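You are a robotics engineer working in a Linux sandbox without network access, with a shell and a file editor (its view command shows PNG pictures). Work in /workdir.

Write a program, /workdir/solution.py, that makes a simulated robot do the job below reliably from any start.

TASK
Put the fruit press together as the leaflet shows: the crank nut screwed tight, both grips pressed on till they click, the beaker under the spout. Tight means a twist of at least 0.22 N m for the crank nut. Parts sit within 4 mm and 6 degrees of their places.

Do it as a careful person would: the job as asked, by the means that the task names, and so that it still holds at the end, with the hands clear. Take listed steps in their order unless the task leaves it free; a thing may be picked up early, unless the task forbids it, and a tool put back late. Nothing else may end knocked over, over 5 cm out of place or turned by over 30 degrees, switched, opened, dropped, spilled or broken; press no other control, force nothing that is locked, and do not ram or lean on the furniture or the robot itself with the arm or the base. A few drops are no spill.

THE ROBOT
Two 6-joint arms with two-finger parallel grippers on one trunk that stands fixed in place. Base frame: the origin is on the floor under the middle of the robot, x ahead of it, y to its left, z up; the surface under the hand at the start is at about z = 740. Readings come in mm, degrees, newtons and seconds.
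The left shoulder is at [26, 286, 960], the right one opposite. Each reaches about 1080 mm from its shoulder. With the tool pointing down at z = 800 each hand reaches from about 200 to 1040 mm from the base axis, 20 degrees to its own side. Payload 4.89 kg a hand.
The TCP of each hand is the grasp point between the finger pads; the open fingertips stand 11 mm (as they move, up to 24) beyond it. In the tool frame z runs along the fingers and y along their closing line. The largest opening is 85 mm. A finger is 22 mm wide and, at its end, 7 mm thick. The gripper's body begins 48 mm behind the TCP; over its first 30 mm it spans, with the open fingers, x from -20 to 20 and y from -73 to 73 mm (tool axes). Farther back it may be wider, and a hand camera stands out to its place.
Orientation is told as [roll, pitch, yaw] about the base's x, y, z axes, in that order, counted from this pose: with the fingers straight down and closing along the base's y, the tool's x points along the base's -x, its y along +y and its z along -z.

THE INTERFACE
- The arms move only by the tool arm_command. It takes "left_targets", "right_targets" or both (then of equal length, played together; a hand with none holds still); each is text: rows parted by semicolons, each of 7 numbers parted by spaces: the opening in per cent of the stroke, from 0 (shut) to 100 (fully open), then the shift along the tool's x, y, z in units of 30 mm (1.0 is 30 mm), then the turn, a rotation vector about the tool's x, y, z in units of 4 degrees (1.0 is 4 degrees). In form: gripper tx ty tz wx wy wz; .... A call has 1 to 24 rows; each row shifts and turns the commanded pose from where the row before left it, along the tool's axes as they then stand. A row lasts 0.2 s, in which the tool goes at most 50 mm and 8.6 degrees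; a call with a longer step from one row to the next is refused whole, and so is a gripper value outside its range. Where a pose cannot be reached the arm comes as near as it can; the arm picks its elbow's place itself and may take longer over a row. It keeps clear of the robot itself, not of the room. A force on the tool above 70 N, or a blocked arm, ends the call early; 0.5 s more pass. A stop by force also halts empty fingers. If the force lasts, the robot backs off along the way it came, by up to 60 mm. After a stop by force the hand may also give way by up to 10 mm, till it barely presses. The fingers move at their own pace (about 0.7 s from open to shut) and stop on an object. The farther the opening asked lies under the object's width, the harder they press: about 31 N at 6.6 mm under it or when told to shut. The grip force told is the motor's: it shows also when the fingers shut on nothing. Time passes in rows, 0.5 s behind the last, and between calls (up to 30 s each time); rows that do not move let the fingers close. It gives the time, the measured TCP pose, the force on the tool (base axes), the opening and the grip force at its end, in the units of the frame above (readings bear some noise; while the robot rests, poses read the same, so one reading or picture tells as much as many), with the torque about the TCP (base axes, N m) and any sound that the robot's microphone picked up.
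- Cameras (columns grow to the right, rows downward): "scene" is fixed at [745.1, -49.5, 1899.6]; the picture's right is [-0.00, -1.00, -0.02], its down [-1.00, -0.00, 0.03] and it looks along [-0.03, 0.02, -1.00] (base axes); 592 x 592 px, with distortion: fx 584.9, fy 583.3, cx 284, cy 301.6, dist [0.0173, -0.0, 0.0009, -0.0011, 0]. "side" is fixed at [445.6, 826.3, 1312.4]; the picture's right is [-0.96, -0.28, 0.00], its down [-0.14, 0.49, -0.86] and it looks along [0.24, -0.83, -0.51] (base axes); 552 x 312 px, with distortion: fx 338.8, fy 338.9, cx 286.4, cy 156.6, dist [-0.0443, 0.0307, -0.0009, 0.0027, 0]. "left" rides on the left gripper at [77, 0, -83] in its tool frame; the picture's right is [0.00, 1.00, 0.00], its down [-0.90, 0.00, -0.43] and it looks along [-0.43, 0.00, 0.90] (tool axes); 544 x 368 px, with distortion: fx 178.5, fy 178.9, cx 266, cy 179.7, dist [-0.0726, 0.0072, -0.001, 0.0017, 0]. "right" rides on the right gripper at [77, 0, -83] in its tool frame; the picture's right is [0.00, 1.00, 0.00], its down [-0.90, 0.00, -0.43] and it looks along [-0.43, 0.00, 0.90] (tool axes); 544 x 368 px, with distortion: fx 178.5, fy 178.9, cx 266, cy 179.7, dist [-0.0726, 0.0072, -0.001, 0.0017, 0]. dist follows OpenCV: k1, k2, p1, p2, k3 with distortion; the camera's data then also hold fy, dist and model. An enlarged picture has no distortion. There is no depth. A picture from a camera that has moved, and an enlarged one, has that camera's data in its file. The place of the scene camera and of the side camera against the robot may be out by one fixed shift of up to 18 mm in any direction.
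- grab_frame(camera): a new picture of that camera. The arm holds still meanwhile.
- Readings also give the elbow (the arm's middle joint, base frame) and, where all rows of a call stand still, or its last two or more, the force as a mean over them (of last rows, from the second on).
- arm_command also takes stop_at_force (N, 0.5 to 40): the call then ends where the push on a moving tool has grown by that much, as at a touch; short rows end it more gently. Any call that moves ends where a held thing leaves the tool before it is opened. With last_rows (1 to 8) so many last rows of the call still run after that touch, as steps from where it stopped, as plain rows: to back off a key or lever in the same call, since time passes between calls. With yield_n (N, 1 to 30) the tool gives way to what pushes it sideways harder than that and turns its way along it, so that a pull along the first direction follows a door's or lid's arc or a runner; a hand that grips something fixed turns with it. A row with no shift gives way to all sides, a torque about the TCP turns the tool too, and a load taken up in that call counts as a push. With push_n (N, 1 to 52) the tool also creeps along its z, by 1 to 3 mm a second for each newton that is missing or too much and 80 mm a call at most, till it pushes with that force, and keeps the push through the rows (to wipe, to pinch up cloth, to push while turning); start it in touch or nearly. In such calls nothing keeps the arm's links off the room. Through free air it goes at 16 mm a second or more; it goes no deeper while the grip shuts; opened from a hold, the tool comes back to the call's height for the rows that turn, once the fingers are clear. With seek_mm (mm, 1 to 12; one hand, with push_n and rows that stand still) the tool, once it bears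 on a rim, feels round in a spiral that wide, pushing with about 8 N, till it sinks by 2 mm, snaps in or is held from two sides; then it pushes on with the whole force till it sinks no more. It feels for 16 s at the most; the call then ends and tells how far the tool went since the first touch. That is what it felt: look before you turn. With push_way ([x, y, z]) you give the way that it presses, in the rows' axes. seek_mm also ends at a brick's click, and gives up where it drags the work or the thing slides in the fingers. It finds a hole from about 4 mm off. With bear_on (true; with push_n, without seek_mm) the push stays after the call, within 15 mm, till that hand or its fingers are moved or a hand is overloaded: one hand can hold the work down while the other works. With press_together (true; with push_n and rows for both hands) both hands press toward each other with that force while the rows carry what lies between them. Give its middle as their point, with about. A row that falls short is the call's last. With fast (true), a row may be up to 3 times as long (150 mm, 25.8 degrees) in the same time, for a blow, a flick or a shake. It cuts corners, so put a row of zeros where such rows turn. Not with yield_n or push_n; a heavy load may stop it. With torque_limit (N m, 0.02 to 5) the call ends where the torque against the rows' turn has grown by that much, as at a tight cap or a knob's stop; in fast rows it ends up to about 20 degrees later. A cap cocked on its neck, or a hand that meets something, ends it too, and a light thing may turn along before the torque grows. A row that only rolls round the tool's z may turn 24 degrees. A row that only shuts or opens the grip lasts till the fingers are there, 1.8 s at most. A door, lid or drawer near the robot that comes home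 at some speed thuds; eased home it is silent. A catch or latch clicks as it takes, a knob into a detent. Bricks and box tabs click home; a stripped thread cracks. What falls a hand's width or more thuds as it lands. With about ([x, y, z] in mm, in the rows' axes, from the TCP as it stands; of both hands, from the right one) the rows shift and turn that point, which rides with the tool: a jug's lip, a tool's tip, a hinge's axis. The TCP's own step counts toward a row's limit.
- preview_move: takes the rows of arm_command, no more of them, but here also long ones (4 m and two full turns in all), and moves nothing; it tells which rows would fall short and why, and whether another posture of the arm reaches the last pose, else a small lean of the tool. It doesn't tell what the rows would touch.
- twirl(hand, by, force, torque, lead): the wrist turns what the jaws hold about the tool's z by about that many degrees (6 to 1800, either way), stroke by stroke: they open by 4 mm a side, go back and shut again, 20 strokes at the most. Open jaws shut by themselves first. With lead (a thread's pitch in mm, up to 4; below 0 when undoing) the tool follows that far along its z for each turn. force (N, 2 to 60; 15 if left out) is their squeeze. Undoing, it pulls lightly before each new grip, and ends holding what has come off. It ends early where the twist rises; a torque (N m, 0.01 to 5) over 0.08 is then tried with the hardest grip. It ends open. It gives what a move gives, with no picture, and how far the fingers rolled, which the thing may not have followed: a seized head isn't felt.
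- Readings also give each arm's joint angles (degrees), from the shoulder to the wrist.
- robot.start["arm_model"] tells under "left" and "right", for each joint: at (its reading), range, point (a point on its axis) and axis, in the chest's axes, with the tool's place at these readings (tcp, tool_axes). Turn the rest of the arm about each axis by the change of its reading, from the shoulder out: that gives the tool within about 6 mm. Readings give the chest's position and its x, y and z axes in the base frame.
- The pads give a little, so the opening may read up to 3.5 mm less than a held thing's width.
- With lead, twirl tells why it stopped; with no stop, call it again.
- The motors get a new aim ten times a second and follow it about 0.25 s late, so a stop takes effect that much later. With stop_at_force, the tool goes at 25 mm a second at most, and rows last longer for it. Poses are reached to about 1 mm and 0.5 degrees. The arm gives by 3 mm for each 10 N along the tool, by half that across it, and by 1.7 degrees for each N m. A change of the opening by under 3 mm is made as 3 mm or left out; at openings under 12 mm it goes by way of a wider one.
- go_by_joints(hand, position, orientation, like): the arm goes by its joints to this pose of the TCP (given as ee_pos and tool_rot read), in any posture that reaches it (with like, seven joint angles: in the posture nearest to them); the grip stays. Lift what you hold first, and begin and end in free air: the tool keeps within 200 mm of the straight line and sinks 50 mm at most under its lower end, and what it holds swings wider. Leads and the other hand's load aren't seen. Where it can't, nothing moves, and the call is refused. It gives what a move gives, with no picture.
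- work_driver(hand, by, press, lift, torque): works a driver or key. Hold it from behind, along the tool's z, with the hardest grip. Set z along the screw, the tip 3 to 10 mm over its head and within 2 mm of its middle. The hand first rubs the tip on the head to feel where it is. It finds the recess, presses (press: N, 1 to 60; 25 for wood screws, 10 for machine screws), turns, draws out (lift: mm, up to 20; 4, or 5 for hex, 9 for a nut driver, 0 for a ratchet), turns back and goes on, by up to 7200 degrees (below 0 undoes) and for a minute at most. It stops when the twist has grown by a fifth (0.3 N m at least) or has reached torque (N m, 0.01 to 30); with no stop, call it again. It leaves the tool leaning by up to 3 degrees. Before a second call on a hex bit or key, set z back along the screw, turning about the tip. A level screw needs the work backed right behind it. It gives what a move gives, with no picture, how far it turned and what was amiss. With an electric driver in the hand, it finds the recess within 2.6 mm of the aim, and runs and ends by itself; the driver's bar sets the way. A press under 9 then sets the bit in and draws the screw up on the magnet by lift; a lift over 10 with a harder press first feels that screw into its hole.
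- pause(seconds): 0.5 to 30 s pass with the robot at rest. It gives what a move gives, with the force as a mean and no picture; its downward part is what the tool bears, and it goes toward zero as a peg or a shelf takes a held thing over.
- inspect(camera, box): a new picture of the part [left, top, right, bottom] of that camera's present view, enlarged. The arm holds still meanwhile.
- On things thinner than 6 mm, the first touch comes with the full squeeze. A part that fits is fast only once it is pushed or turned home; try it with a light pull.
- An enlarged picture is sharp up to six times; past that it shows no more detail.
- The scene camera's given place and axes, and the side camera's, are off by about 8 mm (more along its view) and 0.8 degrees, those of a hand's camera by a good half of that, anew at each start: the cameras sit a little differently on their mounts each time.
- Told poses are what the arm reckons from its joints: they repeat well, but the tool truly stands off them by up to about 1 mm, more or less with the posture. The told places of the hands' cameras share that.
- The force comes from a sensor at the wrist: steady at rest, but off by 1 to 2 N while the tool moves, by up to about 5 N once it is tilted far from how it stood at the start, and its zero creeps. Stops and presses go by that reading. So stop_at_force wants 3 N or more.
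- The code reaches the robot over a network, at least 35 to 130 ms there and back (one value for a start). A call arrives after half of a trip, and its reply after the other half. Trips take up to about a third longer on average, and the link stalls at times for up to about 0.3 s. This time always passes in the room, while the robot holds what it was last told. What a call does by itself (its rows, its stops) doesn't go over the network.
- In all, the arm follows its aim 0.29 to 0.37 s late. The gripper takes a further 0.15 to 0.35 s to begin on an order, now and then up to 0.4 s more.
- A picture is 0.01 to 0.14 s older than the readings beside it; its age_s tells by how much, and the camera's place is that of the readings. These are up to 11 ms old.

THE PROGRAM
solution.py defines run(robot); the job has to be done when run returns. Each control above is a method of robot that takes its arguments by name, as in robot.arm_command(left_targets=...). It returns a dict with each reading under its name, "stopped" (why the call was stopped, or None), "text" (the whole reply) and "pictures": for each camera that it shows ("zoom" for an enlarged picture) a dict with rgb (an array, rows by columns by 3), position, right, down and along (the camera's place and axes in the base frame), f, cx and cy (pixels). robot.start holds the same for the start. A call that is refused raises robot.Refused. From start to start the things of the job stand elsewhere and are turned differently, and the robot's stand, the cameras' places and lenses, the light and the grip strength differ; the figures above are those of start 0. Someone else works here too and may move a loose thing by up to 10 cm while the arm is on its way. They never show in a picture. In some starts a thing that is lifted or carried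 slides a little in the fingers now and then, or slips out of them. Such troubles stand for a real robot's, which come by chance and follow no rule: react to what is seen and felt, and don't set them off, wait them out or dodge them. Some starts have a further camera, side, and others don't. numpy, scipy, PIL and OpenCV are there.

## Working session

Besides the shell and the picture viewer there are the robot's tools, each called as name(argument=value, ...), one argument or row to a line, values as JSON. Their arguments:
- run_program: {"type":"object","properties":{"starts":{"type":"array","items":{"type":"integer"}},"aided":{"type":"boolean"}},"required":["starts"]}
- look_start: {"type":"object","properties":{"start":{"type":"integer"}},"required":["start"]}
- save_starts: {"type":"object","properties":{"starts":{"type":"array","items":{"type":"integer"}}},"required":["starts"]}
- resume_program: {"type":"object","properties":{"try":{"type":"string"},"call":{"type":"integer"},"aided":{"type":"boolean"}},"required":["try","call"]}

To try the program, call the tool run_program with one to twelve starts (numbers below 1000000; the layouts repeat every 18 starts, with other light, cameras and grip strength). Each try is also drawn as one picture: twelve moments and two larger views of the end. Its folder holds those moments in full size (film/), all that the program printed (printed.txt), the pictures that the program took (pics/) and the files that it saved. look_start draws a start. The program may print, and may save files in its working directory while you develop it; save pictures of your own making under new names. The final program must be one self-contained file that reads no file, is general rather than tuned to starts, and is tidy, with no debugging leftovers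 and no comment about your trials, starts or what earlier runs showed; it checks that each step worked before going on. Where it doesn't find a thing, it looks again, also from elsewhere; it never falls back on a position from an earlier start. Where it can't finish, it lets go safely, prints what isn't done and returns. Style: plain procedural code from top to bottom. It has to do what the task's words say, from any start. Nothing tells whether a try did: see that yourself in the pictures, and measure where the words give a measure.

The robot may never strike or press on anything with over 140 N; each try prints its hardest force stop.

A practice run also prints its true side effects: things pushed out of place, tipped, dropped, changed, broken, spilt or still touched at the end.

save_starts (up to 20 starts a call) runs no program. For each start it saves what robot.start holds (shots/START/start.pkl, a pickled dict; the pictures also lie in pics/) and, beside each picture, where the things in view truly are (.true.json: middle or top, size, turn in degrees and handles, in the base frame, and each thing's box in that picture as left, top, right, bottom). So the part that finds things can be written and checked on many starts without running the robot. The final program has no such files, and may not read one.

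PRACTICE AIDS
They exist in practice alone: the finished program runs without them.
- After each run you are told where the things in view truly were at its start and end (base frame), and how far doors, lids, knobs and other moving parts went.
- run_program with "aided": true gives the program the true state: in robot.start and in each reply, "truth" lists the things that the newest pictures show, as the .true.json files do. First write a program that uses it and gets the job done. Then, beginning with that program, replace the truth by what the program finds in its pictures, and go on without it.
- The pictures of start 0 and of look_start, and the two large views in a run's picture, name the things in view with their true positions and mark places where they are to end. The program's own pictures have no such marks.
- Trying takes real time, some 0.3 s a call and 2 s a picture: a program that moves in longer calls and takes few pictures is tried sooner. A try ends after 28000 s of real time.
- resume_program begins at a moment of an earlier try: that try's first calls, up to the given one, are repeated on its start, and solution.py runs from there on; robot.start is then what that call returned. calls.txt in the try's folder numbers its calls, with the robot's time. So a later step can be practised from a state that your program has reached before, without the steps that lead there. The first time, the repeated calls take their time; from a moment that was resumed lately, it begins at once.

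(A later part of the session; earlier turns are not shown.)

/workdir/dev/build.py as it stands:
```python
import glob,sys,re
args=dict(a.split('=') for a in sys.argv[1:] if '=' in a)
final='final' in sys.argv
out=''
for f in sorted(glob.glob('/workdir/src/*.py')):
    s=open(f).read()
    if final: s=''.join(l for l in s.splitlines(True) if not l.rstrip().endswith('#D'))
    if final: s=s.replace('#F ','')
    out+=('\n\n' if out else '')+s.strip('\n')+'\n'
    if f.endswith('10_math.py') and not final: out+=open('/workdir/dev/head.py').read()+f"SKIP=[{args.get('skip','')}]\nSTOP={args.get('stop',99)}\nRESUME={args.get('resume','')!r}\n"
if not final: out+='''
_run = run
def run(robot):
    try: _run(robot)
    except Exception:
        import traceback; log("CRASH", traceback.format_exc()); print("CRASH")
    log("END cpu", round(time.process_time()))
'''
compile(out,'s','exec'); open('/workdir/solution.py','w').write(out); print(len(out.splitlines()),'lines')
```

```bash
cd /workdir && cat src/30_motion.py && grep -h "not there" runs/02[128]_start*/log.txt | cut -c1-250
```

```text
# ---------------------------------------------------------------- moving

class Setback(Exception):
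    """A step did not work out and may be tried afresh."""


def ask(name, **arguments):
    state.calls = getattr(state, "calls", 0) + 1  #D
    try:
        reply = getattr(state.robot, name)(**arguments)
    except state.robot.Refused as refusal:
        raise Setback(f"a call was refused ({refusal})")
    extra = [l for l in reply.get("text", "").split("\n") if l and not l.startswith(("left", "right", "chest", "time", "stops so far")) and "as much as was asked" not in l]  #D
    if extra and name != "inspect": log("    reply", name, extra, [k for k in reply if not k.startswith(("left", "right", "chest", "time"))])  #D
    if "left_ee_pos" in reply:
        state.reading = reply
    watch(reply)  #D
    state.heard += str(reply.get("heard", ""))
    return reply


def measured(hand):
    T = shift(state.reading[hand + "_ee_pos"])
    T[:3, :3] = Rotation.from_euler("xyz", state.reading[hand + "_tool_rot"], degrees=True).as_matrix()
    return T @ POINTING_DOWN


def joints(hand):
    return np.delete(state.reading[hand + "_joint angles"], 2)


def width(hand):
    return state.reading[hand + "_opening"]


def play(hand, poses, **options):
    """Send the tool through the poses, one row each. Returns why it stopped early, or None."""
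    while poses:
        poses = line(state.aim[hand], poses[0], 48, 8.4) + poses[1:]
        batch, poses = poses[:24], poses[24:]
        steps = [untwist(inv(A) @ B) for A, B in zip([state.aim[hand]] + batch, batch)]
        rows = [" ".join(f"{v:.4f}" for v in [state.opening[hand] / 0.85, *step[:3] / 30, *step[3:] / 4]) for step in steps]
        stopped = ask("arm_command", **{hand + "_targets": "; ".join(rows)}, **options)["stopped"]
        miss = untwist(inv(batch[-1]) @ measured(hand))
        off = np.linalg.norm(miss[:3]) > 2.5 or np.linalg.norm(miss[3:]) > 1.2
        state.aim[hand] = batch[-1] @ twist(miss * (1.0 if stopped or off or "push_n" in options else 0.25))
        if stopped and "left the tool" in stopped:
            raise Setback("a part slipped out of the fingers")
        if stopped:
            return stopped
    return None


def line(A, B, step=30.0, angle=7.0):
    """Poses along the straight way from A to B."""
    v = untwist(inv(A) @ B)
    count = int(max(1, np.ceil(np.linalg.norm(v[:3]) / step), np.ceil(np.linalg.norm(v[3:]) / angle)))
    return [A @ twist(v * (i + 1) / count) for i in range(count)]


def glide(hand, T, step=30.0, **options):
    return play(hand, line(state.aim[hand], T, step), **options)


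def set_jaws(hand, opening):
    state.opening[hand] = float(np.clip(opening, 0, 85))
    play(hand, [state.aim[hand]])


def obstacles(*skip):
    return state.furniture + solids_of(part for part in state.loose + state.fitted if not any(part is other for other in skip))


def arm_and_load(hand, q, opening):
    balls, held = body_balls(hand, q, opening), state.held[hand]
    if held is None:
        return balls
    return np.vstack([balls, placed_balls(arm_points(hand, q)[0] @ held.pose, SHAPES[held.kind].balls)])


def fellow(hand):
    """The other arm as balls: where it is if it has to stay there, else where it parks."""
    other = OTHER[hand]
    return arm_and_load(other, joints(other) if state.held[other] else PARKED, state.opening[other])


def swept(hand, poses):
    """The arm and its load as balls, all along the straight ways through the tool poses."""
    stops = [joints_for(hand, T) for A, B in zip(poses[:1] + poses, poses) for T in line(A, B, 45, 20)]
    return np.vstack([arm_and_load(hand, q, state.opening[hand]) for q in stops if q is not None])


def own_gap(balls):
    """Smallest gap between the balls of an arm and the trunk, or between its hand and its own links."""
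    hand = balls[26:]
    return min(gap_to(TRUNK, balls[4:26]) - 15, gap_to(TRUNK, hand) + 2, gap_between(hand, balls[:15]) + 8, gap_between(hand, balls[15:20]) + 20)


def room(hand, q, solids, other):
    """The smallest gaps of the arm and its load at the joint angles q: to the solids, to the robot itself and to the table."""
    balls = arm_and_load(hand, q, state.opening[hand])
    return np.array([gap_to(solids, balls[8:]), own_gap(balls), gap_between(balls, other) - 5, (balls[:, 2] - balls[:, 3]).min() - TABLE_TOP])


def swing(hand, qa, qb):
    """Joint angles on the direct way from qa to qb, close enough together for one row each."""
    for count in itertools.count(1):
        way = np.linspace(qa, qb, count + 1)
        poses = [arm_points(hand, q)[0] for q in way]
        steps = np.array([apart(A, B) for A, B in zip(poses, poses[1:])])
        if np.all(steps.max(0) <= (44, 8)):
            return list(way[1:])


def route(hand, goal, tight=False):
    """Joint angles of a clear way to the goal, or None. Unless it is tight, it keeps above anything that may stand on the bench."""
    solids, margins = obstacles(), np.array([5.0, 5, 5, 5] if tight else [18.0, 18, 18, 130])
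    start, other = joints(hand), arm_and_load(OTHER[hand], joints(OTHER[hand]), width(OTHER[hand]))
    ends = [(arm_points(hand, q)[0], room(hand, q, solids, other)) for q in (start, goal)]

    def leg(qa, qb):
        way = swing(hand, qa, qb)
        for q in np.linspace(qa, qb, 2 * len(way) + 1)[1:]:
            T = arm_points(hand, q)[0]
            allowed = np.min([gaps - 1 + 0.15 * np.linalg.norm(T[:3, 3] - end[:3, 3]) for end, gaps in ends], axis=0)
            if np.any(room(hand, q, solids, other) < np.minimum(margins, allowed)):
                return None
        return way

    def raised(q, height):
        T = arm_points(hand, q)[0]
        lifted = joints_for(hand, shift(0, 0, max(0.0, height - T[2, 3])) @ T)
        return q if lifted is None else lifted

    home = np.r_[(start[0] + goal[0]) / 2, PARKED[1:5], (start[5] + goal[5]) / 2]
    options = [[]] + [[raised(start, h), raised(goal, h)] for h in (900, 1000, 1100)]
    detours = np.clip(home + state.random.uniform(-1, 1, (25 * tight, 6)) * [50, 25, 30, 45, 45, 60], JOINT_LOW, JOINT_HIGH)
    options += [[raised(start, 1080), via, raised(goal, 1080)] for via in (home, PARKED)] + [[via] for via in detours]
    for stops in options:
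        way, stops = [], [start] + stops + [goal]
        for qa, qb in zip(stops, stops[1:]):
            part = leg(qa, qb) if np.abs(qa - qb).max() > 1e-6 else []
            if part is None:
                break
            way += part
        else:
            return way
    return None


def travel(hand, T, *onward, make_way=True):
    """Bring the tool to a pose through free air. The other arm, if empty, makes way for that and for the poses that are to follow."""
    goal, other = joints_for(hand, T), OTHER[hand]
    if goal is None:
        raise Setback("a pose is out of reach")
    blocked = gap_between(swept(hand, [T, *onward]), body_balls(other, joints(other), width(other))) < 25
    movable = make_way and not state.held[other] and np.abs(joints(other) - PARKED).max() > 3
    way = None if blocked and movable else route(hand, goal)
    if way is None and movable:
        park(other)
        way = route(hand, goal)
    way = route(hand, goal, tight=True) if way is None else way
    if way is None:
        raise Setback("there is no clear way")
    stopped = play(hand, [arm_points(hand, q)[0] for q in way[:-1]] + [T])
    if not stopped and apart(state.aim[hand], T)[0] > 1.5:
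        stopped = glide(hand, T)
    if stopped or apart(measured(hand), T)[0] > 4:
        log("  not there", T[:3, 3], untwist(inv(T) @ measured(hand)), goal, joints(hand), state.reading["text"][:300])  #D
        raise Setback(f"the {hand} arm did not arrive ({stopped})")


def park(hand):
    travel(hand, arm_points(hand, PARKED)[0], make_way=False)


def effort(hand, q):
    return np.abs((q - joints(hand)) * JOINT_COST).max()

1058#562   not there [220.1 560.2 919.2] [-20.   29.3  17.1   8.4  13.4  54.5] [-69.6 -40.7 148.5 105.7  97.8  52.8] [-95.1 -44.9 149.2  92.9  89.8 -26.8] time: 1058.3
1042#538   not there [229.7 466.6 869.1] [ 16.9 -21.1 -91.8   0.1   0.2  -0.1] [-58.7 -31.3 150.7  98.6  93.1 -60.1] [-58.4 -36.9 137.8  79.8  93.1 -59.7] time: 1042.5
1045#540   not there [232.5 441.8 873.4] [ 21.8  23.5 -90.8  11.6  -1.2   2.8] [-44.2 -36.7 152.5 101.9  96.9 -44. ] [-58.4 -36.9 137.8  79.8  93.1 -59.7] time: 1044.7
1596#753   not there [ 406.7   82.  1018.6] [58.1 10.6  7.1 -2.6 -5.6  6.1] [ 64.8  28.8 103.5 139.4 164.9 -97.4] [ 61.9  21.6 100.3 128.  159.1 -91.2] time: 1596.3
1599#756   not there [ 406.7   82.  1018.6] [58.1 10.6  7.1 -2.6 -5.7  6.2] [ 64.8  28.8 103.5 139.4 164.9 -97.4] [ 61.9  21.5 100.3 128.  159.1 -91.2] time: 1599.2
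1602#759   not there [ 406.7   82.  1018.6] [58.1 10.6  7.1 -2.6 -5.7  6.2] [ 64.8  28.8 103.5 139.4 164.9 -97.4] [ 61.9  21.5 100.3 128.  159.1 -91.2] time: 1602.2
```

```bash
cd /workdir && grep -v TRUTH runs/028_start86/log.txt | awk '/pick grip/{f=1} f' | cut -c1-220 | head -90; head -5 runs/028_start86/calls.txt | cut -c1-300
```

```text
1569#744 pick grip right [ 301.4 -388.6  763.4] size 23 37 cost 6.4 tilt 16 True
1575#747   last look 0.7 0.5 31
1578#748   feel right 0.2 [0.9, -1.9, 0.1] [-0.2 -0.1  0.  -0.3 -0.  -0.2]
1580#749   shut 22.8 30.6 [1.0, -2.3, 0.5]
1580#749   lift [ 36.6   0.  125. ]
1596#753   not there [ 406.7   82.  1018.6] [58.1 10.6  7.1 -2.6 -5.6  6.1] [ 64.8  28.8 103.5 139.4 164.9 -97.4] [ 61.9  21.6 100.3 128.  159.1 -91.2] time: 1596.3
left_ee_pos: [463.9, 667.4, 1107.6]
left_tool_rot: [0.2, 0.0, -0.1]
left_force: [-0.2, -0.3, 0.6]
left_wrist_torque: [0.02, -0.04, -0.01]
left_opening: 85.2
left_grasp_force: 0.1
left_joint angles: [-47.8, -4.9, 0.0, 99.9, 95.1, 90.2, -47.9]
left_elbow: [41.0, 388.1, 1383.0]
right_ee_po
1596#753 SETBACK the right arm did not arrive (None)
1599#756   not there [ 406.7   82.  1018.6] [58.1 10.6  7.1 -2.6 -5.7  6.2] [ 64.8  28.8 103.5 139.4 164.9 -97.4] [ 61.9  21.5 100.3 128.  159.1 -91.2] time: 1599.2
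left_ee_pos: [463.9, 667.4, 1107.6]
left_tool_rot: [0.2, 0.0, -0.1]
left_force: [-0.1, -0.4, 0.4]
left_wrist_torque: [0.04, -0.03, -0.01]
left_opening: 85.2
left_grasp_force: 0.0
left_joint angles: [-47.8, -4.9, 0.0, 99.9, 95.1, 90.2, -47.9]
left_elbow: [41.0, 388.1, 1383.0]
right_ee_po
1599#756 SETBACK the right arm did not arrive (None)
1602#759   not there [ 406.7   82.  1018.6] [58.1 10.6  7.1 -2.6 -5.7  6.2] [ 64.8  28.8 103.5 139.4 164.9 -97.4] [ 61.9  21.5 100.3 128.  159.1 -91.2] time: 1602.2
left_ee_pos: [463.9, 667.4, 1107.6]
left_tool_rot: [0.2, 0.0, -0.1]
left_force: [-0.5, -0.3, 0.4]
left_wrist_torque: [0.03, -0.08, -0.01]
left_opening: 85.2
left_grasp_force: 0.1
left_joint angles: [-47.8, -4.9, 0.0, 99.9, 95.1, 90.2, -47.9]
left_elbow: [41.0, 388.1, 1383.0]
right_ee_po
1602#759 SETBACK the right arm did not arrive (None)
1603#760 put down right grip [420.4 189.4 751.5]
1619#764   feel right 19.6 [1.1, -1.4, 1.9] [ -3.2  -6.6 -18.2   0.4  -0.1  -0. ]
1640#774 update [408.8 203.1 763.2] 95 3 1 gr67
1640#774 pick grip left [410.7 204.2 762.9] size 23 37 cost 9.5 tilt 24 True
1648#777   last look 0.61 0.9 30
1653#779   shut 22.8 30.8 [-1.6, -0.9, 1.0]
1653#779   lift [  0.   0. 125.]
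1666#786   anchor right [ 0.4 -1.4 -0.8  0.7] 0.49 0.49 228
1666#786   held left grip [37. 41.  9.  9. 29.] [-0.7  0.4 -0.8  0.1  0.2  0.2] 1.1 0.5
1672#792   anchor right [ 1.4 -1.   0.3  1. ] 0.47 0.47 243
1672#792   held left grip [40. 42. 17. 32. 38.] [-0.  -0.  -0.1 -0.3 -0.3 -0.5] 0.2 0.5
1675#795     reply arm_command ['heard: snap'] ['stopped', 'text', 'heard', 'stopped in row 6 (left hand)', 'truth', 'pictures']
1677#795   feel left 5.7 [5.8, -0.2, -2.7] [ 4.5  0.9 -3.4  0.1 -0.   0. ]
1677#795   set True -0.4 [5.8, -0.2, -2.7]
1680#799   anchor left [-0.8  0.2  1.1 -0.6] 0.27 0.25 97
1680#801   anchor right [ 1.5 -1.   0.4  0.9] 0.48 0.48 243
1680#801   sight grip [53. 53.] [-1.3  0.8  0.7 -2.  -1.2 -0.9]
1680#803   anchor left [-1.   0.2  1.4 -0.6] 0.26 0.26 96
1680#805   anchor right [ 1.5 -1.   0.4  1. ] 0.49 0.49 243
1680#805   sight grip [53. 53.] [-1.3  1.   0.8 -2.1 -1.2 -0.2]
1680#805 STEP 18 cpu 254
1692#811 update [ 236.2 -381.5  764.1] 95 3 1 gr77
1692#811 pick grip right [ 236.1 -381.5  763. ] size 23 37 cost 14.7 tilt 38 False
1698#814   last look 0.66 0.9 30
1703#816   shut 22.8 30.8 [-1.6, -1.7, 1.4]
1703#816   lift [104.1   0.1 125. ]
1706#817 put down right grip [ 441.  -330.6  751.5]
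1714#819   feel right 19.6 [-1.1, -1.6, 1.6] [ 10.9  -1.4 -16.3  -0.   -0.2   0.2]
1717#821 SETBACK the grip has to be grasped anew
1724#827 update [ 425.6 -321.   762.6] 95 3 1 gr77
1724#827 pick grip right [ 427.  -321.   763.9] size 23 37 cost 8.8 tilt 38 True
1730#830   last look 0.48 0.5 23
1735#832   shut 22.4 31.0 [0.5, -1.5, -0.9]
1735#832   lift [  0.   0. 125.]
1753#838   anchor left [-0.8 -0.2  0.4 -0.5] 0.55 0.53 224
1753#840   anchor right [-0.3 -0.3 -0.4 -0.1] 0.28 0.23 94
1753#840   held right grip [34. 37. 28. 32. 32.] [ 0.4  0.8 -0.5  0.5 -1.9  0.5] 1.0 0.9
1757#844   anchor left [-0.6 -0.4  0.3 -0.4] 0.52 0.52 196
1757#846   held right grip [65. 63. 33. 26. 22.] [-0.8 -3.5 -0.1 -1.   1.1 -1.1] 3.4 2.9
1764#850   anchor left [-0.9  0.5  0.5 -0. ] 0.5 0.46 234
1764#852   anchor right [ 1.5 -1.1 -2.1  0.9] 0.31 0.28 93
1764#852   held right grip [73. 68. 34. 18. 27.] [ 0.3  0.8  0.   1.8 -0.5  1.9] 0.8 2.7
1770#855   feel right 7.6 [-1.4, -3.9, 2.4] [ 5.3 -0.4 -5.5  0.1  0.1 -0. ]
1770#855   set True 1.6 [-1.4, -3.9, 2.4]
1773#859   anchor left [-0.9  0.5  0.4 -0. ] 0.49 0.49 234
1773#861   anchor right [-0.1  0.  -0.   0.4] 0.45 0.41 122
1773#861   sight grip [45. 53.] [-0.3 -0.5  2.5 -0.1  0.4  2. ]
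1786#866   feel left 13.1 [-0.1, -0.7, 1.5] [  0.   -0.7 -13.1  -0.2  -0.1  -0.1]
1788#867   pressed 14 -1.1 [-0.6, -1.0, 13.9] 0
1788#868     reply arm_command ['heard: snap'] ['stopped', 'text', 'heard', 'truth', 'pictures']
1790#868   pressed 22 -2.2 [-2.1, -1.8, 22.9] 0
1791#871   anchor left [-0.2 -0.1 -0.4  0.3] 0.41 0.41 215
1 3.0 s arm_command
2 6.0 s arm_command
3 6.2 s inspect
4 10.8 s arm_command
5 10.9 s inspect
```

```bash
cd /workdir && python dev/build.py final && python dev/lint.py | tail -5 && cp solution.py tmp/final_b.py && wc -l solution.py && sed -n 1,125p solution.py
```

```text
2170 lines
press_home shadows {'lean'}
leaflet_steps shadows {'side'}
attrs never read: []
longest line 150 0
['    image = np.log(image + 30)', '        print(f"Not done: {\', \'.join(step.name for step in left)}. Stopped because {state.trouble}.")']
2170 solution.py
"""Put the fruit press together as the leaflet shows.

The hand cameras are calibrated on the bench, and the press and the parts are found by fitting their outlines to the edges
in the pictures. Then, step by step: pick a part up, see how it sits in the fingers, set it in by feel, fasten it, and look
that it is home. After a setback the step is tried afresh from new pictures.
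"""
import itertools
from types import SimpleNamespace as Record

import cv2
import numpy as np
from scipy import ndimage, sparse
from scipy.spatial import cKDTree
from scipy.spatial.transform import Rotation

# Lengths are in mm, angles in degrees, poses are 4 x 4 matrices in the base frame.
HANDS = ("left", "right")
OTHER = {"left": "right", "right": "left"}
X, Y, Z = np.eye(3)
POINTING_DOWN = np.diag([-1.0, 1.0, -1.0, 1.0])

state = Record()


# ---------------------------------------------------------------- geometry

def unit(v):
    return v / np.maximum(np.linalg.norm(v, axis=-1, keepdims=True), 1e-9)


def shift(*v):
    T = np.eye(4)
    T[:3, 3] = v if len(v) == 3 else v[0]
    return T


def turn(axis, angle=1.0):
    T = np.eye(4)
    T[:3, :3] = Rotation.from_rotvec(np.asarray(axis, float) * angle, degrees=True).as_matrix()
    return T


def frame(origin, z, x=X):
    """The pose at origin with its z axis along z and its x axis as near to x as can be."""
    z = unit(np.asarray(z, float))
    y = unit(np.cross(z, x + np.array([1e-6, 2e-6, 3e-6])))
    T = np.zeros(z.shape[:-1] + (4, 4))
    T[..., :3, :], T[..., 3, 3] = np.stack(np.broadcast_arrays(np.cross(y, z), y, z, origin), -1), 1
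    return T


def inv(T):
    return np.linalg.inv(T)


def apply(T, points):
    """Points as placed by a pose, or by each of several poses."""
    return points @ T[..., :3, :3].swapaxes(-1, -2) + (T[:3, 3] if T.ndim == 2 else T[:, None, :3, 3])


def twist(v):
    """A small motion as a pose: three shifts and a rotation vector."""
    return shift(v[:3]) @ turn(v[3:])


def untwist(T):
    return np.r_[T[:3, 3], Rotation.from_matrix(T[:3, :3]).as_rotvec(degrees=True)]


def apart(A, B):
    """Distance and angle between two poses."""
    v = untwist(inv(A) @ B)
    return np.linalg.norm(v[:3]), np.linalg.norm(v[3:])


def slope(axis):
    """Angle between an axis and straight up."""
    return np.degrees(np.arccos(np.clip(axis[2], -1, 1)))


def heading(v):
    return np.degrees(np.arctan2(v[1], v[0]))


def box(T, half):
    return Record(pose=T, back=inv(T), half=np.asarray(half, float), bore=None, reach=np.linalg.norm(half))


def tube(T, radius, low, high, bore=0.0):
    T = T @ shift(0, 0, (low + high) / 2)
    half = np.array([radius, radius, (high - low) / 2])
    return Record(pose=T, back=inv(T), half=half, bore=bore, reach=np.hypot(radius, half[2]))


def moved(solids, T):
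    return [Record(**{**vars(s), "pose": T @ s.pose, "back": s.back @ inv(T)}) for s in solids]


def distance(solids, points):
    """Signed distance from each point to the nearest of the solids."""
    best = np.full(points.shape[:-1], 1e3)
    for s in solids:
        p = apply(s.back, points)
        if s.bore is None:
            d = np.abs(p) - s.half
        else:
            r = np.hypot(p[..., 0], p[..., 1])
            side = np.maximum(r - s.half[0], s.bore - r) if s.bore else r - s.half[0]
            d = np.stack([side, np.abs(p[..., 2]) - s.half[2]], -1)
        best = np.minimum(best, np.sqrt((np.maximum(d, 0) ** 2).sum(-1)) + np.minimum(d.max(-1), 0))
    return best


def near(solids, point, radius):
    return [s for s in solids if np.linalg.norm(s.pose[:3, 3] - point) < radius + s.reach]


# ---------------------------------------------------------------- the robot's body

MIRROR = {"right": np.diag([1.0, 1, 1, 1]), "left": np.diag([1.0, -1, 1, 1])}
ARM_FOOT = np.array([60.0, -420.0, 960.0])
JOINT_LOW = np.array([-110, -60, 14, -40, 14, -168.0])
JOINT_HIGH = np.array([110, 100, 157, 225, 166, 168.0])
JOINT_COST = np.array([1.5, 1.5, 1.0, 0.8, 0.8, 0.5])
PARKED = np.array([-48.0, -5.0, 100.0, 95.0, 90.0, -48.0])
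```

```bash
cd /workdir && cat src/40_camera.py src/45_calibrate.py src/50_edges.py src/55_fit.py | grep -v '#D$'
```

```text
# ---------------------------------------------------------------- cameras

def told_pose(picture):
    T = shift(picture["position"])
    axes = np.stack([picture["right"], picture["down"], picture["along"]], 1)
    T[:3, :3] = Rotation.from_matrix(axes).as_matrix()
    return T


def project(view, points):
    p = apply(view.back, points)
    return view.centre + view.f * p[..., :2] / np.maximum(p[..., 2:], 1.0)


def rays(view, pixels):
    p = (np.asarray(pixels, float) - view.centre) / view.f
    return np.concatenate([p, np.ones_like(p[..., :1])], -1) @ view.pose[:3, :3].T


def at_height(view, pixels, z):
    d = rays(view, pixels)
    return view.eye + d * ((z - view.eye[2]) / d[..., 2])[..., None]


def seat(view):
    """Set a view's pose from its told pose and what is known of the camera's true mounting."""
    view.pose = view.told @ state.trim[view.camera]
    view.back, view.eye = inv(view.pose), view.pose[:3, 3]
    return view


def snap(camera, point, radius):
    """An enlarged picture round a point, reaching about radius above and below it."""
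    lens = state.lenses[camera]
    told = told_pose(lens) if camera not in HANDS else state.aim[camera] @ state.mount[camera]
    p = apply(inv(told @ state.trim[camera]), np.asarray(point, float))
    size = np.array(lens["rgb"].shape[1::-1], float)
    half = size / size[1] * max(radius / p[2], size[1] / 12 / lens["f"])
    corners = p[:2] / p[2] + half * [[-1, -1], [1, -1], [-1, 1], [1, 1]]
    k1, k2 = lens.get("dist", (0, 0))[:2]
    square = (corners**2).sum(1, keepdims=True)
    corners = np.clip([lens["cx"], lens["cy"]] + lens["f"] * corners * (1 + k1 * square + k2 * square**2), 0, size)
    area = corners[[0, 2], 0].max(), corners[:2, 1].max(), corners[[1, 3], 0].min(), corners[2:, 1].min()
    if min(area[2] - area[0], area[3] - area[1]) < 20:
        raise Setback("a place is outside the camera's view")
    picture = ask("inspect", camera=camera, box=[int(round(v)) for v in area])["pictures"]["zoom"]
    view = Record(camera=camera, told=told_pose(picture), f=picture["f"], rgb=np.ascontiguousarray(picture["rgb"]),
                  centre=np.array([picture["cx"], picture["cy"]]), scale=picture["f"] / np.linalg.norm(p),
                  body=np.vstack([body_balls(hand, joints(hand), width(hand)) for hand in HANDS]))
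    return seat(view)


def viewpoint(hand, point, direction, reach, rolls=range(-150, 181, 30), margin=25.0, other=None):
    """The easiest clear tool pose from which the hand's camera looks at a point along a direction."""
    options = []
    for roll, aside in itertools.product(rolls, (13, 3, 23)):
        T = frame(point - unit(direction) * reach, direction, -X) @ turn(Z, roll) @ turn(Y, aside) @ shift(-state.mount[hand][:3, 3])
        q = joints_for(hand, T)
        if q is not None:
            options.append((effort(hand, q) + 0.3 * abs(roll) + 2 * abs(aside - 13), T, q))
    solids, other = obstacles(), fellow(hand) if other is None else other
    for _, T, q in sorted(options, key=lambda option: option[0]):
        if room(hand, q, solids, other).min() > margin:
            return T
    return None


def downward(lean, azimuth):
    """A direction that leans from straight down toward an azimuth."""
    return apply(turn(Z, azimuth) @ turn(Y, -lean), -Z)


def look(hand, point, direction, reach, radius, **options):
    """Go and take one enlarged picture. Returns a list of that view, empty if it can't be had."""
    T = viewpoint(hand, np.asarray(point, float), direction, reach, **options)
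    if T is None:
        return []
    try:
        travel(hand, T)
        return [snap(hand, point, radius)]
    except Setback:
        return []


def look_around(hand, point, reach, radius, lean=19.0, count=3, start=0.0):
    """Views of a point from several sides, as far as the arm can get there."""
    views = []
    for azimuth in start + np.arange(count) * 360 / count:
        for tilt, swerve, scale in ((1, 0, 1), (1, 30, 0.85), (1, -30, 0.85), (0.5, 0, 0.85), (0.5, 0, 1.3), (0.1, 0, 0.85)):
            found = look(hand, point, downward(lean * tilt, azimuth + swerve), reach * scale, radius)
            views += found
            if found:
                break
    return views

# ---------------------------------------------------------------- true mounting of the cameras

def meeting_points(eyes, directions, track):
    """For each track, the point nearest to all of its rays."""
    d = unit(directions)
    across = np.eye(3) - d[:, :, None] * d[:, None, :]
    A, b = np.zeros((track.max() + 1, 3, 3)) + 1e-9 * np.eye(3), np.zeros((track.max() + 1, 3, 1))
    np.add.at(A, track, across)
    np.add.at(b, track, across @ eyes[:, :, None])
    return np.linalg.solve(A, b)[:, :, 0]


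def feature_tracks(views):
    """Sightings of spots that show in three views or more: view number, pixel and spot number of each."""
    sift, matcher = cv2.SIFT_create(1000, contrastThreshold=0.02, enable_precise_upscale=True), cv2.BFMatcher()
    found = [sift.detectAndCompute(cv2.cvtColor(view.rgb, cv2.COLOR_RGB2GRAY), None) for view in views]
    seen_in = np.concatenate([np.full(len(keys), i) for i, (keys, _) in enumerate(found)])
    pixels = np.array([key.pt for keys, _ in found for key in keys])
    first, links = np.searchsorted(seen_in, range(len(views))), []
    for i, j in itertools.combinations(range(len(views)), 2):
        if min(len(found[i][0]), len(found[j][0])) < 10:
            continue
        matches = matcher.knnMatch(found[i][1], found[j][1], k=2)
        good = np.array([(first[i] + m.queryIdx, first[j] + m.trainIdx) for m, n in matches if m.distance < 0.7 * n.distance])
        if len(good) < 8:
            continue
        normal = unit(np.cross(rays(views[i], pixels[good[:, 0]]), rays(views[j], pixels[good[:, 1]])))
        miss = normal @ (views[j].eye - views[i].eye)
        links += list(good[(np.abs(miss) < 40) & (np.abs(miss - np.median(miss)) < 6)])
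    if not links:
        raise Setback("the cameras see nothing in common")
    graph = sparse.coo_matrix((np.ones(len(links)), np.transpose(links)), shape=(len(pixels),) * 2)
    track = sparse.csgraph.connected_components(graph, directed=False)[1]
    count = np.bincount(track)
    views_count = np.bincount(np.unique(np.c_[track, seen_in], axis=0)[:, 0])
    keep = ((count >= 3) & (count == views_count))[track]
    return seen_in[keep], pixels[keep], np.unique(track[keep], return_inverse=True)[1]


def calibrate(views):
    """Bundle adjustment: find how each camera really sits, such that the rays to the same spots meet."""
    seen_in, pixels, track = feature_tracks(views)
    cameras = sorted({view.camera for view in views})
    owner = np.array([cameras.index(view.camera) for view in views])
    doubt = [[5, 5, 9] + [0.5] * 3 if camera in HANDS else [15] * 3 + [1] * 3 for camera in cameras]
    doubt = np.ravel(doubt + [[0.2] * 3 + [0.03] * 3 if view.camera in HANDS else [0.01] * 6 for view in views])
    f = np.array([view.f for view in views])[seen_in, None]
    sight = np.c_[(pixels - np.array([view.centre for view in views])[seen_in]) / f, np.ones(len(f))]
    values = np.zeros(len(doubt))
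    for tolerance in (8, 4, 2, 1, 1, 0.7, 0.7, 0.7):
        parts = values.reshape(-1, 6)
        poses = np.array([view.told @ twist(parts[k] + own) for view, k, own in zip(views, owner, parts[len(cameras):])])[seen_in]
        R, eyes = poses[:, :3, :3], poses[:, :3, 3]
        spots = meeting_points(eyes, np.einsum("nij,nj->ni", R, sight), track)
        p = np.einsum("nji,nj->ni", R, spots[track] - eyes)
        depth = np.maximum(p[:, 2:], 50)
        miss = f * (p[:, :2] / depth - sight[:, :2])
        worst = np.zeros(len(spots))
        np.maximum.at(worst, track, np.linalg.norm(miss, axis=1))
        trust = (np.abs(spots[track, 2] - 860) < 190) / (1 + (worst[track] / tolerance / 2) ** 2) / tolerance
        lens = np.concatenate([np.broadcast_to(np.eye(2), (len(p), 2, 2)), -(p[:, :2] / depth)[:, :, None]], 2)
        lens *= (f / depth * trust[:, None])[:, :, None]
        by_view = np.concatenate([-lens, np.radians(np.cross(lens, p[:, None]))], 2)
        J = np.zeros((len(p), 2, len(parts), 6))
        J[np.arange(len(p)), :, owner[seen_in]] = J[np.arange(len(p)), :, len(cameras) + seen_in] = by_view
        J, by_spot = J.reshape(len(p), 2, -1), lens @ R.transpose(0, 2, 1)
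        spot_block, mixed = np.zeros((len(spots), 3, 3)) + 1e-6 * np.eye(3), np.zeros((len(spots), 3, len(values)))
        np.add.at(spot_block, track, by_spot.transpose(0, 2, 1) @ by_spot)
        np.add.at(mixed, track, by_spot.transpose(0, 2, 1) @ J)
        J = (J - by_spot @ np.linalg.solve(spot_block, mixed)[track]).reshape(-1, len(values))
        normal = J.T @ J + np.diag(doubt**-2.0)
        values -= np.linalg.solve(normal, J.T @ (miss * trust[:, None]).ravel() + values / doubt**2)
    for camera, v in zip(cameras, values.reshape(-1, 6)):
        state.trim[camera] = twist(v)
    for view in views:
        seat(view)
    spread = np.sqrt(np.diag(np.linalg.inv(normal))).reshape(-1, 6)
    return max(spread[cameras.index(hand), :3].max() for hand in HANDS if hand in cameras)


# ---------------------------------------------------------------- edges in pictures

BINS = 12
ANGLE_WEIGHT = 3.5


def robot_depth(view):
    """For each block of 4 x 4 pixels of a picture, how far off the robot's own body is; infinite where it does not show."""
    height, breadth = view.rgb.shape[:2]
    body = view.body[np.linalg.norm(view.body[:, :3] - view.eye, axis=1) > view.body[:, 3] + 28]
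    offset, depth = body[:, :3] - view.eye, []
    tangent = (offset**2).sum(1) - (body[:, 3] + 1.5) ** 2
    for sight in unit(rays(view, np.mgrid[1.5:breadth + 1.5:4, 1.5:height + 1.5:4].T)):
        along = sight @ offset.T
        chord = along**2 - tangent
        depth.append(np.where((chord > 0) & (along > 0), along - np.sqrt(np.abs(chord)), np.inf).min(1, initial=np.inf))
    return np.array(depth, np.float32)


def masked(view, rows, columns):
    return np.isfinite(view.depth[rows // 4, columns // 4])


def study(view):
    """Find the sharp colour edges of a view to a fraction of a pixel, and index them by place and direction."""
    if hasattr(view, "tree"):
        return view
    image = cv2.GaussianBlur(view.rgb.astype(np.float32), (0, 0), 0.9)
    image = np.log(image + 30)
    grey = image.mean(2, keepdims=True)
    image = grey + 1.4 * (image - grey)
    gx, gy = (cv2.Scharr(image, -1, *order) / 32 for order in ((1, 0), (0, 1)))
    xx, xy, yy = (gx * gx).mean(2), (gx * gy).mean(2), (gy * gy).mean(2)
    strength = np.sqrt((xx + yy) / 2 + np.hypot((xx - yy) / 2, xy))
    angle = 0.5 * np.arctan2(cv2.GaussianBlur(2 * xy, (0, 0), 1.2), cv2.GaussianBlur(xx - yy, (0, 0), 1.2))
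    nx, ny = np.cos(angle), np.sin(angle)
    rows, columns = np.indices(strength.shape, np.float32)
    beside = {k: cv2.remap(strength, columns + k * nx, rows + k * ny, cv2.INTER_LINEAR, borderMode=cv2.BORDER_REPLICATE) for k in (-3, -1, 1, 3)}
    view.depth = robot_depth(view)
    peak = (strength >= beside[1]) & (strength > beside[-1])
    sharp = strength - np.minimum(beside[3], beside[-3]) / 2 - (beside[3] + beside[-3]) / 4
    peak &= sharp > 0.3 * strength
    weak, strong = peak & (sharp > 0.0045), peak & (sharp > 0.011)
    labels, _ = ndimage.label(weak, np.ones((3, 3)))
    kept = (np.bincount(labels[strong], minlength=labels.max() + 1) >= 3) & (np.bincount(labels.ravel()) >= 7)
    edge = weak & kept[labels]
    offset = 0.5 * (beside[1] - beside[-1])[edge] / (2 * strength - beside[1] - beside[-1])[edge]
    view.normals = np.c_[nx[edge], ny[edge]]
    view.cells = np.nonzero(edge)
    view.edges = np.c_[columns[edge], rows[edge]] + offset[:, None] * view.normals
    view.angles = angle[edge] % np.pi
    view.tree = cKDTree(edge_keys(view.edges, view.angles))
    view.claimed = np.zeros(len(view.edges), bool)
    map_edges(view)
    return view


def map_edges(view):
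    """For each direction, a half-size map of how near the unclaimed edges are, less the mean round about."""
    blur, maps = max(1.2, 1.25 * view.scale), []
    covered = masked(view, *np.indices(view.rgb.shape[:2])[:, ::2, ::2])
    for k in range(BINS):
        alike = (np.abs((view.angles - k * np.pi / BINS + np.pi / 2) % np.pi - np.pi / 2) < 1.1 * np.pi / BINS) & ~view.claimed
        free = np.ones(covered.shape, np.uint8)
        free[view.cells[0][alike] // 2, view.cells[1][alike] // 2] = 0
        close = np.exp(-np.minimum(cv2.distanceTransform(free, cv2.DIST_L2, 3), 50) / blur)
        maps.append(close - cv2.blur(close, (int(10 * blur) | 1,) * 2))
    view.pull = np.where(covered, -128, np.rint(100 * np.array(maps))).astype(np.int8)


def edge_keys(pixels, angles):
    return np.c_[pixels, ANGLE_WEIGHT * np.cos(2 * angles), ANGLE_WEIGHT * np.sin(2 * angles)]



# ---------------------------------------------------------------- fitting shapes to edges
# A shape's outline is a table with one row for each short piece of edge: point, direction and the normals of its two faces.
# The flank of a round body is given by a point on its axis, with its radius and flare in the last two columns.

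def edge_rows(a, b, face_a, face_b, pitch):
    a, b = np.asarray(a, float), np.asarray(b, float)
    count = max(1, int(round(np.linalg.norm(b - a) / pitch)))
    points = a + (b - a) * ((np.arange(count) + 0.5) / count)[:, None]
    return np.c_[points, np.tile(np.r_[unit(b - a), face_a, face_b, 0, 0], (count, 1))]


def prism(corners, low, high, pitch=5.0, sides=True):
    """Outline of an upright prism on an anticlockwise polygon; without sides, of its top alone."""
    corners = np.c_[corners, np.zeros(len(corners))]
    normals = unit(np.cross(np.roll(corners, -1, 0) - corners, Z))
    rows = []
    for a, b, before, normal in zip(corners, np.roll(corners, -1, 0), np.roll(normals, 1, 0), normals):
        rows.append(edge_rows(a + high * Z, b + high * Z, Z, normal, pitch))
        if sides:
            rows += [edge_rows(a + low * Z, b + low * Z, -Z, normal, pitch), edge_rows(a + low * Z, a + high * Z, before, normal, pitch)]
    return np.vstack(rows)


def rectangle(x, y):
    return np.array([[x, y], [-x, y], [-x, -y], [x, -y]], float)


def ring(radius, z, face_a=(0, 1), face_b=(0, 1), pitch=4.0):
    """Outline of a circle whose faces have these normals (outward, upward)."""
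    angles = np.linspace(0, 2 * np.pi, int(np.clip(2 * np.pi * radius / pitch, 10, 72)), endpoint=False)
    out = np.c_[np.cos(angles), np.sin(angles), 0 * angles]
    return np.c_[out * radius + z * Z, np.cross(Z, out), out * face_a[0] + face_a[1] * Z, out * face_b[0] + face_b[1] * Z, 0 * out[:, :2]]


def lathe(profile, pitch=4.0):
    """Outline of a turned shape, from its profile of (radius, height) corners, bottom to top."""
    profile = np.array(profile, float)
    normals = unit(np.diff(profile, axis=0)[:, ::-1] * [1, -1])
    rows = [ring(r, z, before, after, pitch) for (r, z), before, after in zip(profile[1:], normals, normals[1:]) if before @ after < 0.6]
    for (r0, z0), (r1, z1), side in [(a, b, side) for a, b in zip(profile, profile[1:]) for side in (-1, 1) if b[1] - a[1] > 3]:
        rows.append(edge_rows(z0 * Z, z1 * Z, X, -X, pitch))
        rows[-1][:, 12], rows[-1][:, 13] = side * np.interp(rows[-1][:, 2], [z0, z1], [r0, r1]), side * (r1 - r0) / (z1 - z0)
    return np.vstack(rows)


def placed_outline(T, outline):
    turned = outline[:, :12].reshape(-1, 4, 3) @ T[:3, :3].T
    turned[:, 0] += T[:3, 3]
    return np.c_[turned.reshape(-1, 12), outline[:, 12:]]


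def shape_of(outline, solids):
    """A shape: its outline, the solids that fill it, points all over it, and its measures."""
    points = np.vstack([outline[:, :3] + outline[:, 12:13] * side for side in (X, Y)])
    middle, half = (points.max(0) + points.min(0)) / 2, (points.max(0) - points.min(0)) / 2
    grid = np.stack(np.meshgrid(*[np.linspace(-h, h, int(min(h, 60) / 2) + 2) for h in half]), -1).reshape(-1, 3) + middle
    skin = np.unique(np.vstack([points, grid[distance(solids, grid) < 0.1]]), axis=0)
    coarse = skin[np.unique(np.round(skin / 16), axis=0, return_index=True)[1]]
    return Record(outline=np.random.default_rng(0).permutation(outline), solids=solids, middle=middle, half=np.round(half),
                  skin=skin, balls=np.c_[coarse, np.full(len(coarse), 5.0)], reach=np.linalg.norm(points, axis=1).max())


def hidden(points, eye, solids):
    """Which points lie behind one of the solids, seen from the eye."""
    sight, blocked = unit(eye - points), np.zeros(len(points), bool)
    offset = np.reshape([s.pose[:3, 3] for s in solids], (-1, 1, 3)) - points
    nearest, reach = (offset * sight).sum(2), np.reshape([s.reach for s in solids], (-1, 1))
    close = (reach**2 - (offset**2).sum(2) + nearest**2 > 0) & (nearest > -reach)
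    for k in np.flatnonzero(close.any(1)):
        s, which = solids[k], np.flatnonzero(close[k] & ~blocked)
        p, d = apply(s.back, points[which]), sight[which] @ s.pose[:3, :3] + 1e-9
        low, high = (-s.half + 0.6 - p) / d, (s.half - 0.6 - p) / d
        enter, leave = np.minimum(low, high).max(1, initial=1.0), np.maximum(low, high).min(1)
        through = leave > enter
        if s.bore is not None and through.any():
            stops = p[:, None, :2] + d[:, None, :2] * (enter[:, None] + np.outer(leave - enter, np.arange(9) / 8))[:, :, None]
            radii = np.hypot(stops[..., 0], stops[..., 1])
            through &= (radii.min(1) < s.half[0] - 0.6) & (radii.max(1) > s.bore + 0.6)
        blocked[which] = through
    return blocked


def in_sight(view, points):
    """Which points are inside a picture and not behind the robot."""
    height, breadth = view.rgb.shape[:2]
    column, row = np.rint(np.clip(project(view, points), 0, [breadth - 1, height - 1])).astype(int).T
    inside = (row > 2) & (row < height - 3) & (column > 2) & (column < breadth - 3)
    return inside & (np.linalg.norm(points - view.eye, axis=1) < view.depth[row // 4, column // 4])


def pixel_size(view, point):
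    return np.linalg.norm(point - view.eye) / view.f


def showing(views, point, spare=0.0):
    """The views in which a point appears."""
    halves = [np.array(view.rgb.shape[1::-1]) / 2 for view in views]
    return [study(view) for view, half in zip(views, halves) if np.all(np.abs(project(view, point) - half) < half + spare / pixel_size(view, point))]


def visible(shape, T, view, solids):
    """Points and directions, in the shape's own frame, of the pieces of its outline that a view should show."""
    rows, eye = shape.outline, apply(inv(T), view.eye)
    side, sight = unit(np.cross(Z, eye)), unit(eye - rows[:, :3])
    facing = ((rows[:, 6:9] * sight).sum(1) > 0) | ((rows[:, 9:12] * sight).sum(1) > 0)
    rows = rows[facing & (np.abs((rows[:, 3:6] * sight).sum(1)) < 0.96)]
    pieces = np.c_[rows[:, :3] + rows[:, 12:13] * side, rows[:, 3:6] + rows[:, 13:] * side]
    pieces = pieces[in_sight(view, apply(T, pieces[:, :3]))]
    pieces = pieces[~hidden(pieces[:, :3], eye, shape.solids)]
    return pieces[~hidden(apply(T, pieces[:, :3]), view.eye, near(solids, T[:3, 3], 200 + shape.reach))]


def misfits(view, T, pieces, reach):
    """For pieces of edge: normals in the picture, pixel offsets to the nearest like edge (inf if none), and its number."""
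    pixels = project(view, apply(T, pieces[:, :3]))
    normals = unit((project(view, apply(T, pieces[:, :3] + pieces[:, 3:])) - pixels)[:, ::-1] * [-1, 1])
    index = view.tree.query(edge_keys(pixels, np.arctan2(normals[:, 1], normals[:, 0])), distance_upper_bound=reach + 2.2)[1]
    index = np.minimum(index, len(view.edges) - 1)
    offset = view.edges[index] - pixels
    alike = (np.abs((view.normals[index] * normals).sum(1)) > 0.93) & (np.linalg.norm(offset, axis=1) < reach + 1.5)
    return normals, np.where(alike, (offset * normals).sum(1), np.inf), index


def refine(shape, T, views, solids=(), reaches=(4, 3, 2, 1.5, 1, 1, 0.7), stiffness=(0.02,) * 6):
    """Shift and turn a shape until its outline lies on the edges of all views. Stiffness, a row or a matrix, holds its own axes back."""
    views = showing(views, T[:3, 3], shape.reach)
    for step, reach in enumerate(reaches):
        if step % 4 == 0:
            seen = [visible(shape, T, view, solids) for view in views]
        normal, pull = np.array(np.diag(stiffness) if np.ndim(stiffness) == 1 else stiffness, float), np.zeros(6)
        for view, pieces in zip(views, seen):
            size = pixel_size(view, T[:3, 3])
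            normals, offset, _ = misfits(view, T, pieces, max(1.5 * reach / size, 1.5))
            points, normals, offset = (v[np.isfinite(offset)] for v in (pieces[:, :3], normals, offset))
            p = apply(view.back @ T, points)
            gradient = np.c_[normals, -(normals * p[:, :2]).sum(1) / p[:, 2]] * view.f / p[:, 2:] @ (view.back @ T)[:3, :3]
            J = np.c_[gradient, np.radians(np.cross(points, gradient))]
            weight = 1 / (1 + (offset / max(0.6 * reach / size, 0.6)) ** 2) ** 2
            normal += J.T @ (J * weight[:, None])
            pull += J.T @ (offset * weight)
        T = T @ twist(np.linalg.solve(normal, pull))
    return T


def support(shape, T, views, solids=(), claim=False, least=300):
    """The share of the shape's visible outline that lies on unclaimed edges; it is less if under least pieces show."""
    hits, counts = [0.0], [0]
    for view in showing(views, T[:3, 3], shape.reach):
        _, offset, index = misfits(view, T, visible(shape, T, view, solids), 2.5)
        size = pixel_size(view, T[:3, 3])
        hits.append(np.exp(-0.5 * (offset / max(0.9, 0.6 / size)) ** 2) @ ~view.claimed[index])
        counts.append(len(offset))
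        owned = index[np.abs(offset) < max(1.5, 1 / size)]
        if claim and len(owned):
            gap, owner = cKDTree(view.tree.data[owned]).query(view.tree.data, distance_upper_bound=3.5 / size)
            close = np.flatnonzero(np.isfinite(gap))
            owner = owned[owner[close]]
            view.claimed[close] |= np.abs(((view.edges[close] - view.edges[owner]) * view.normals[owner]).sum(1)) < 1.2
    return sum(hits) / max(sum(counts) + 10, min(1.4 * len(shape.outline), least))
```

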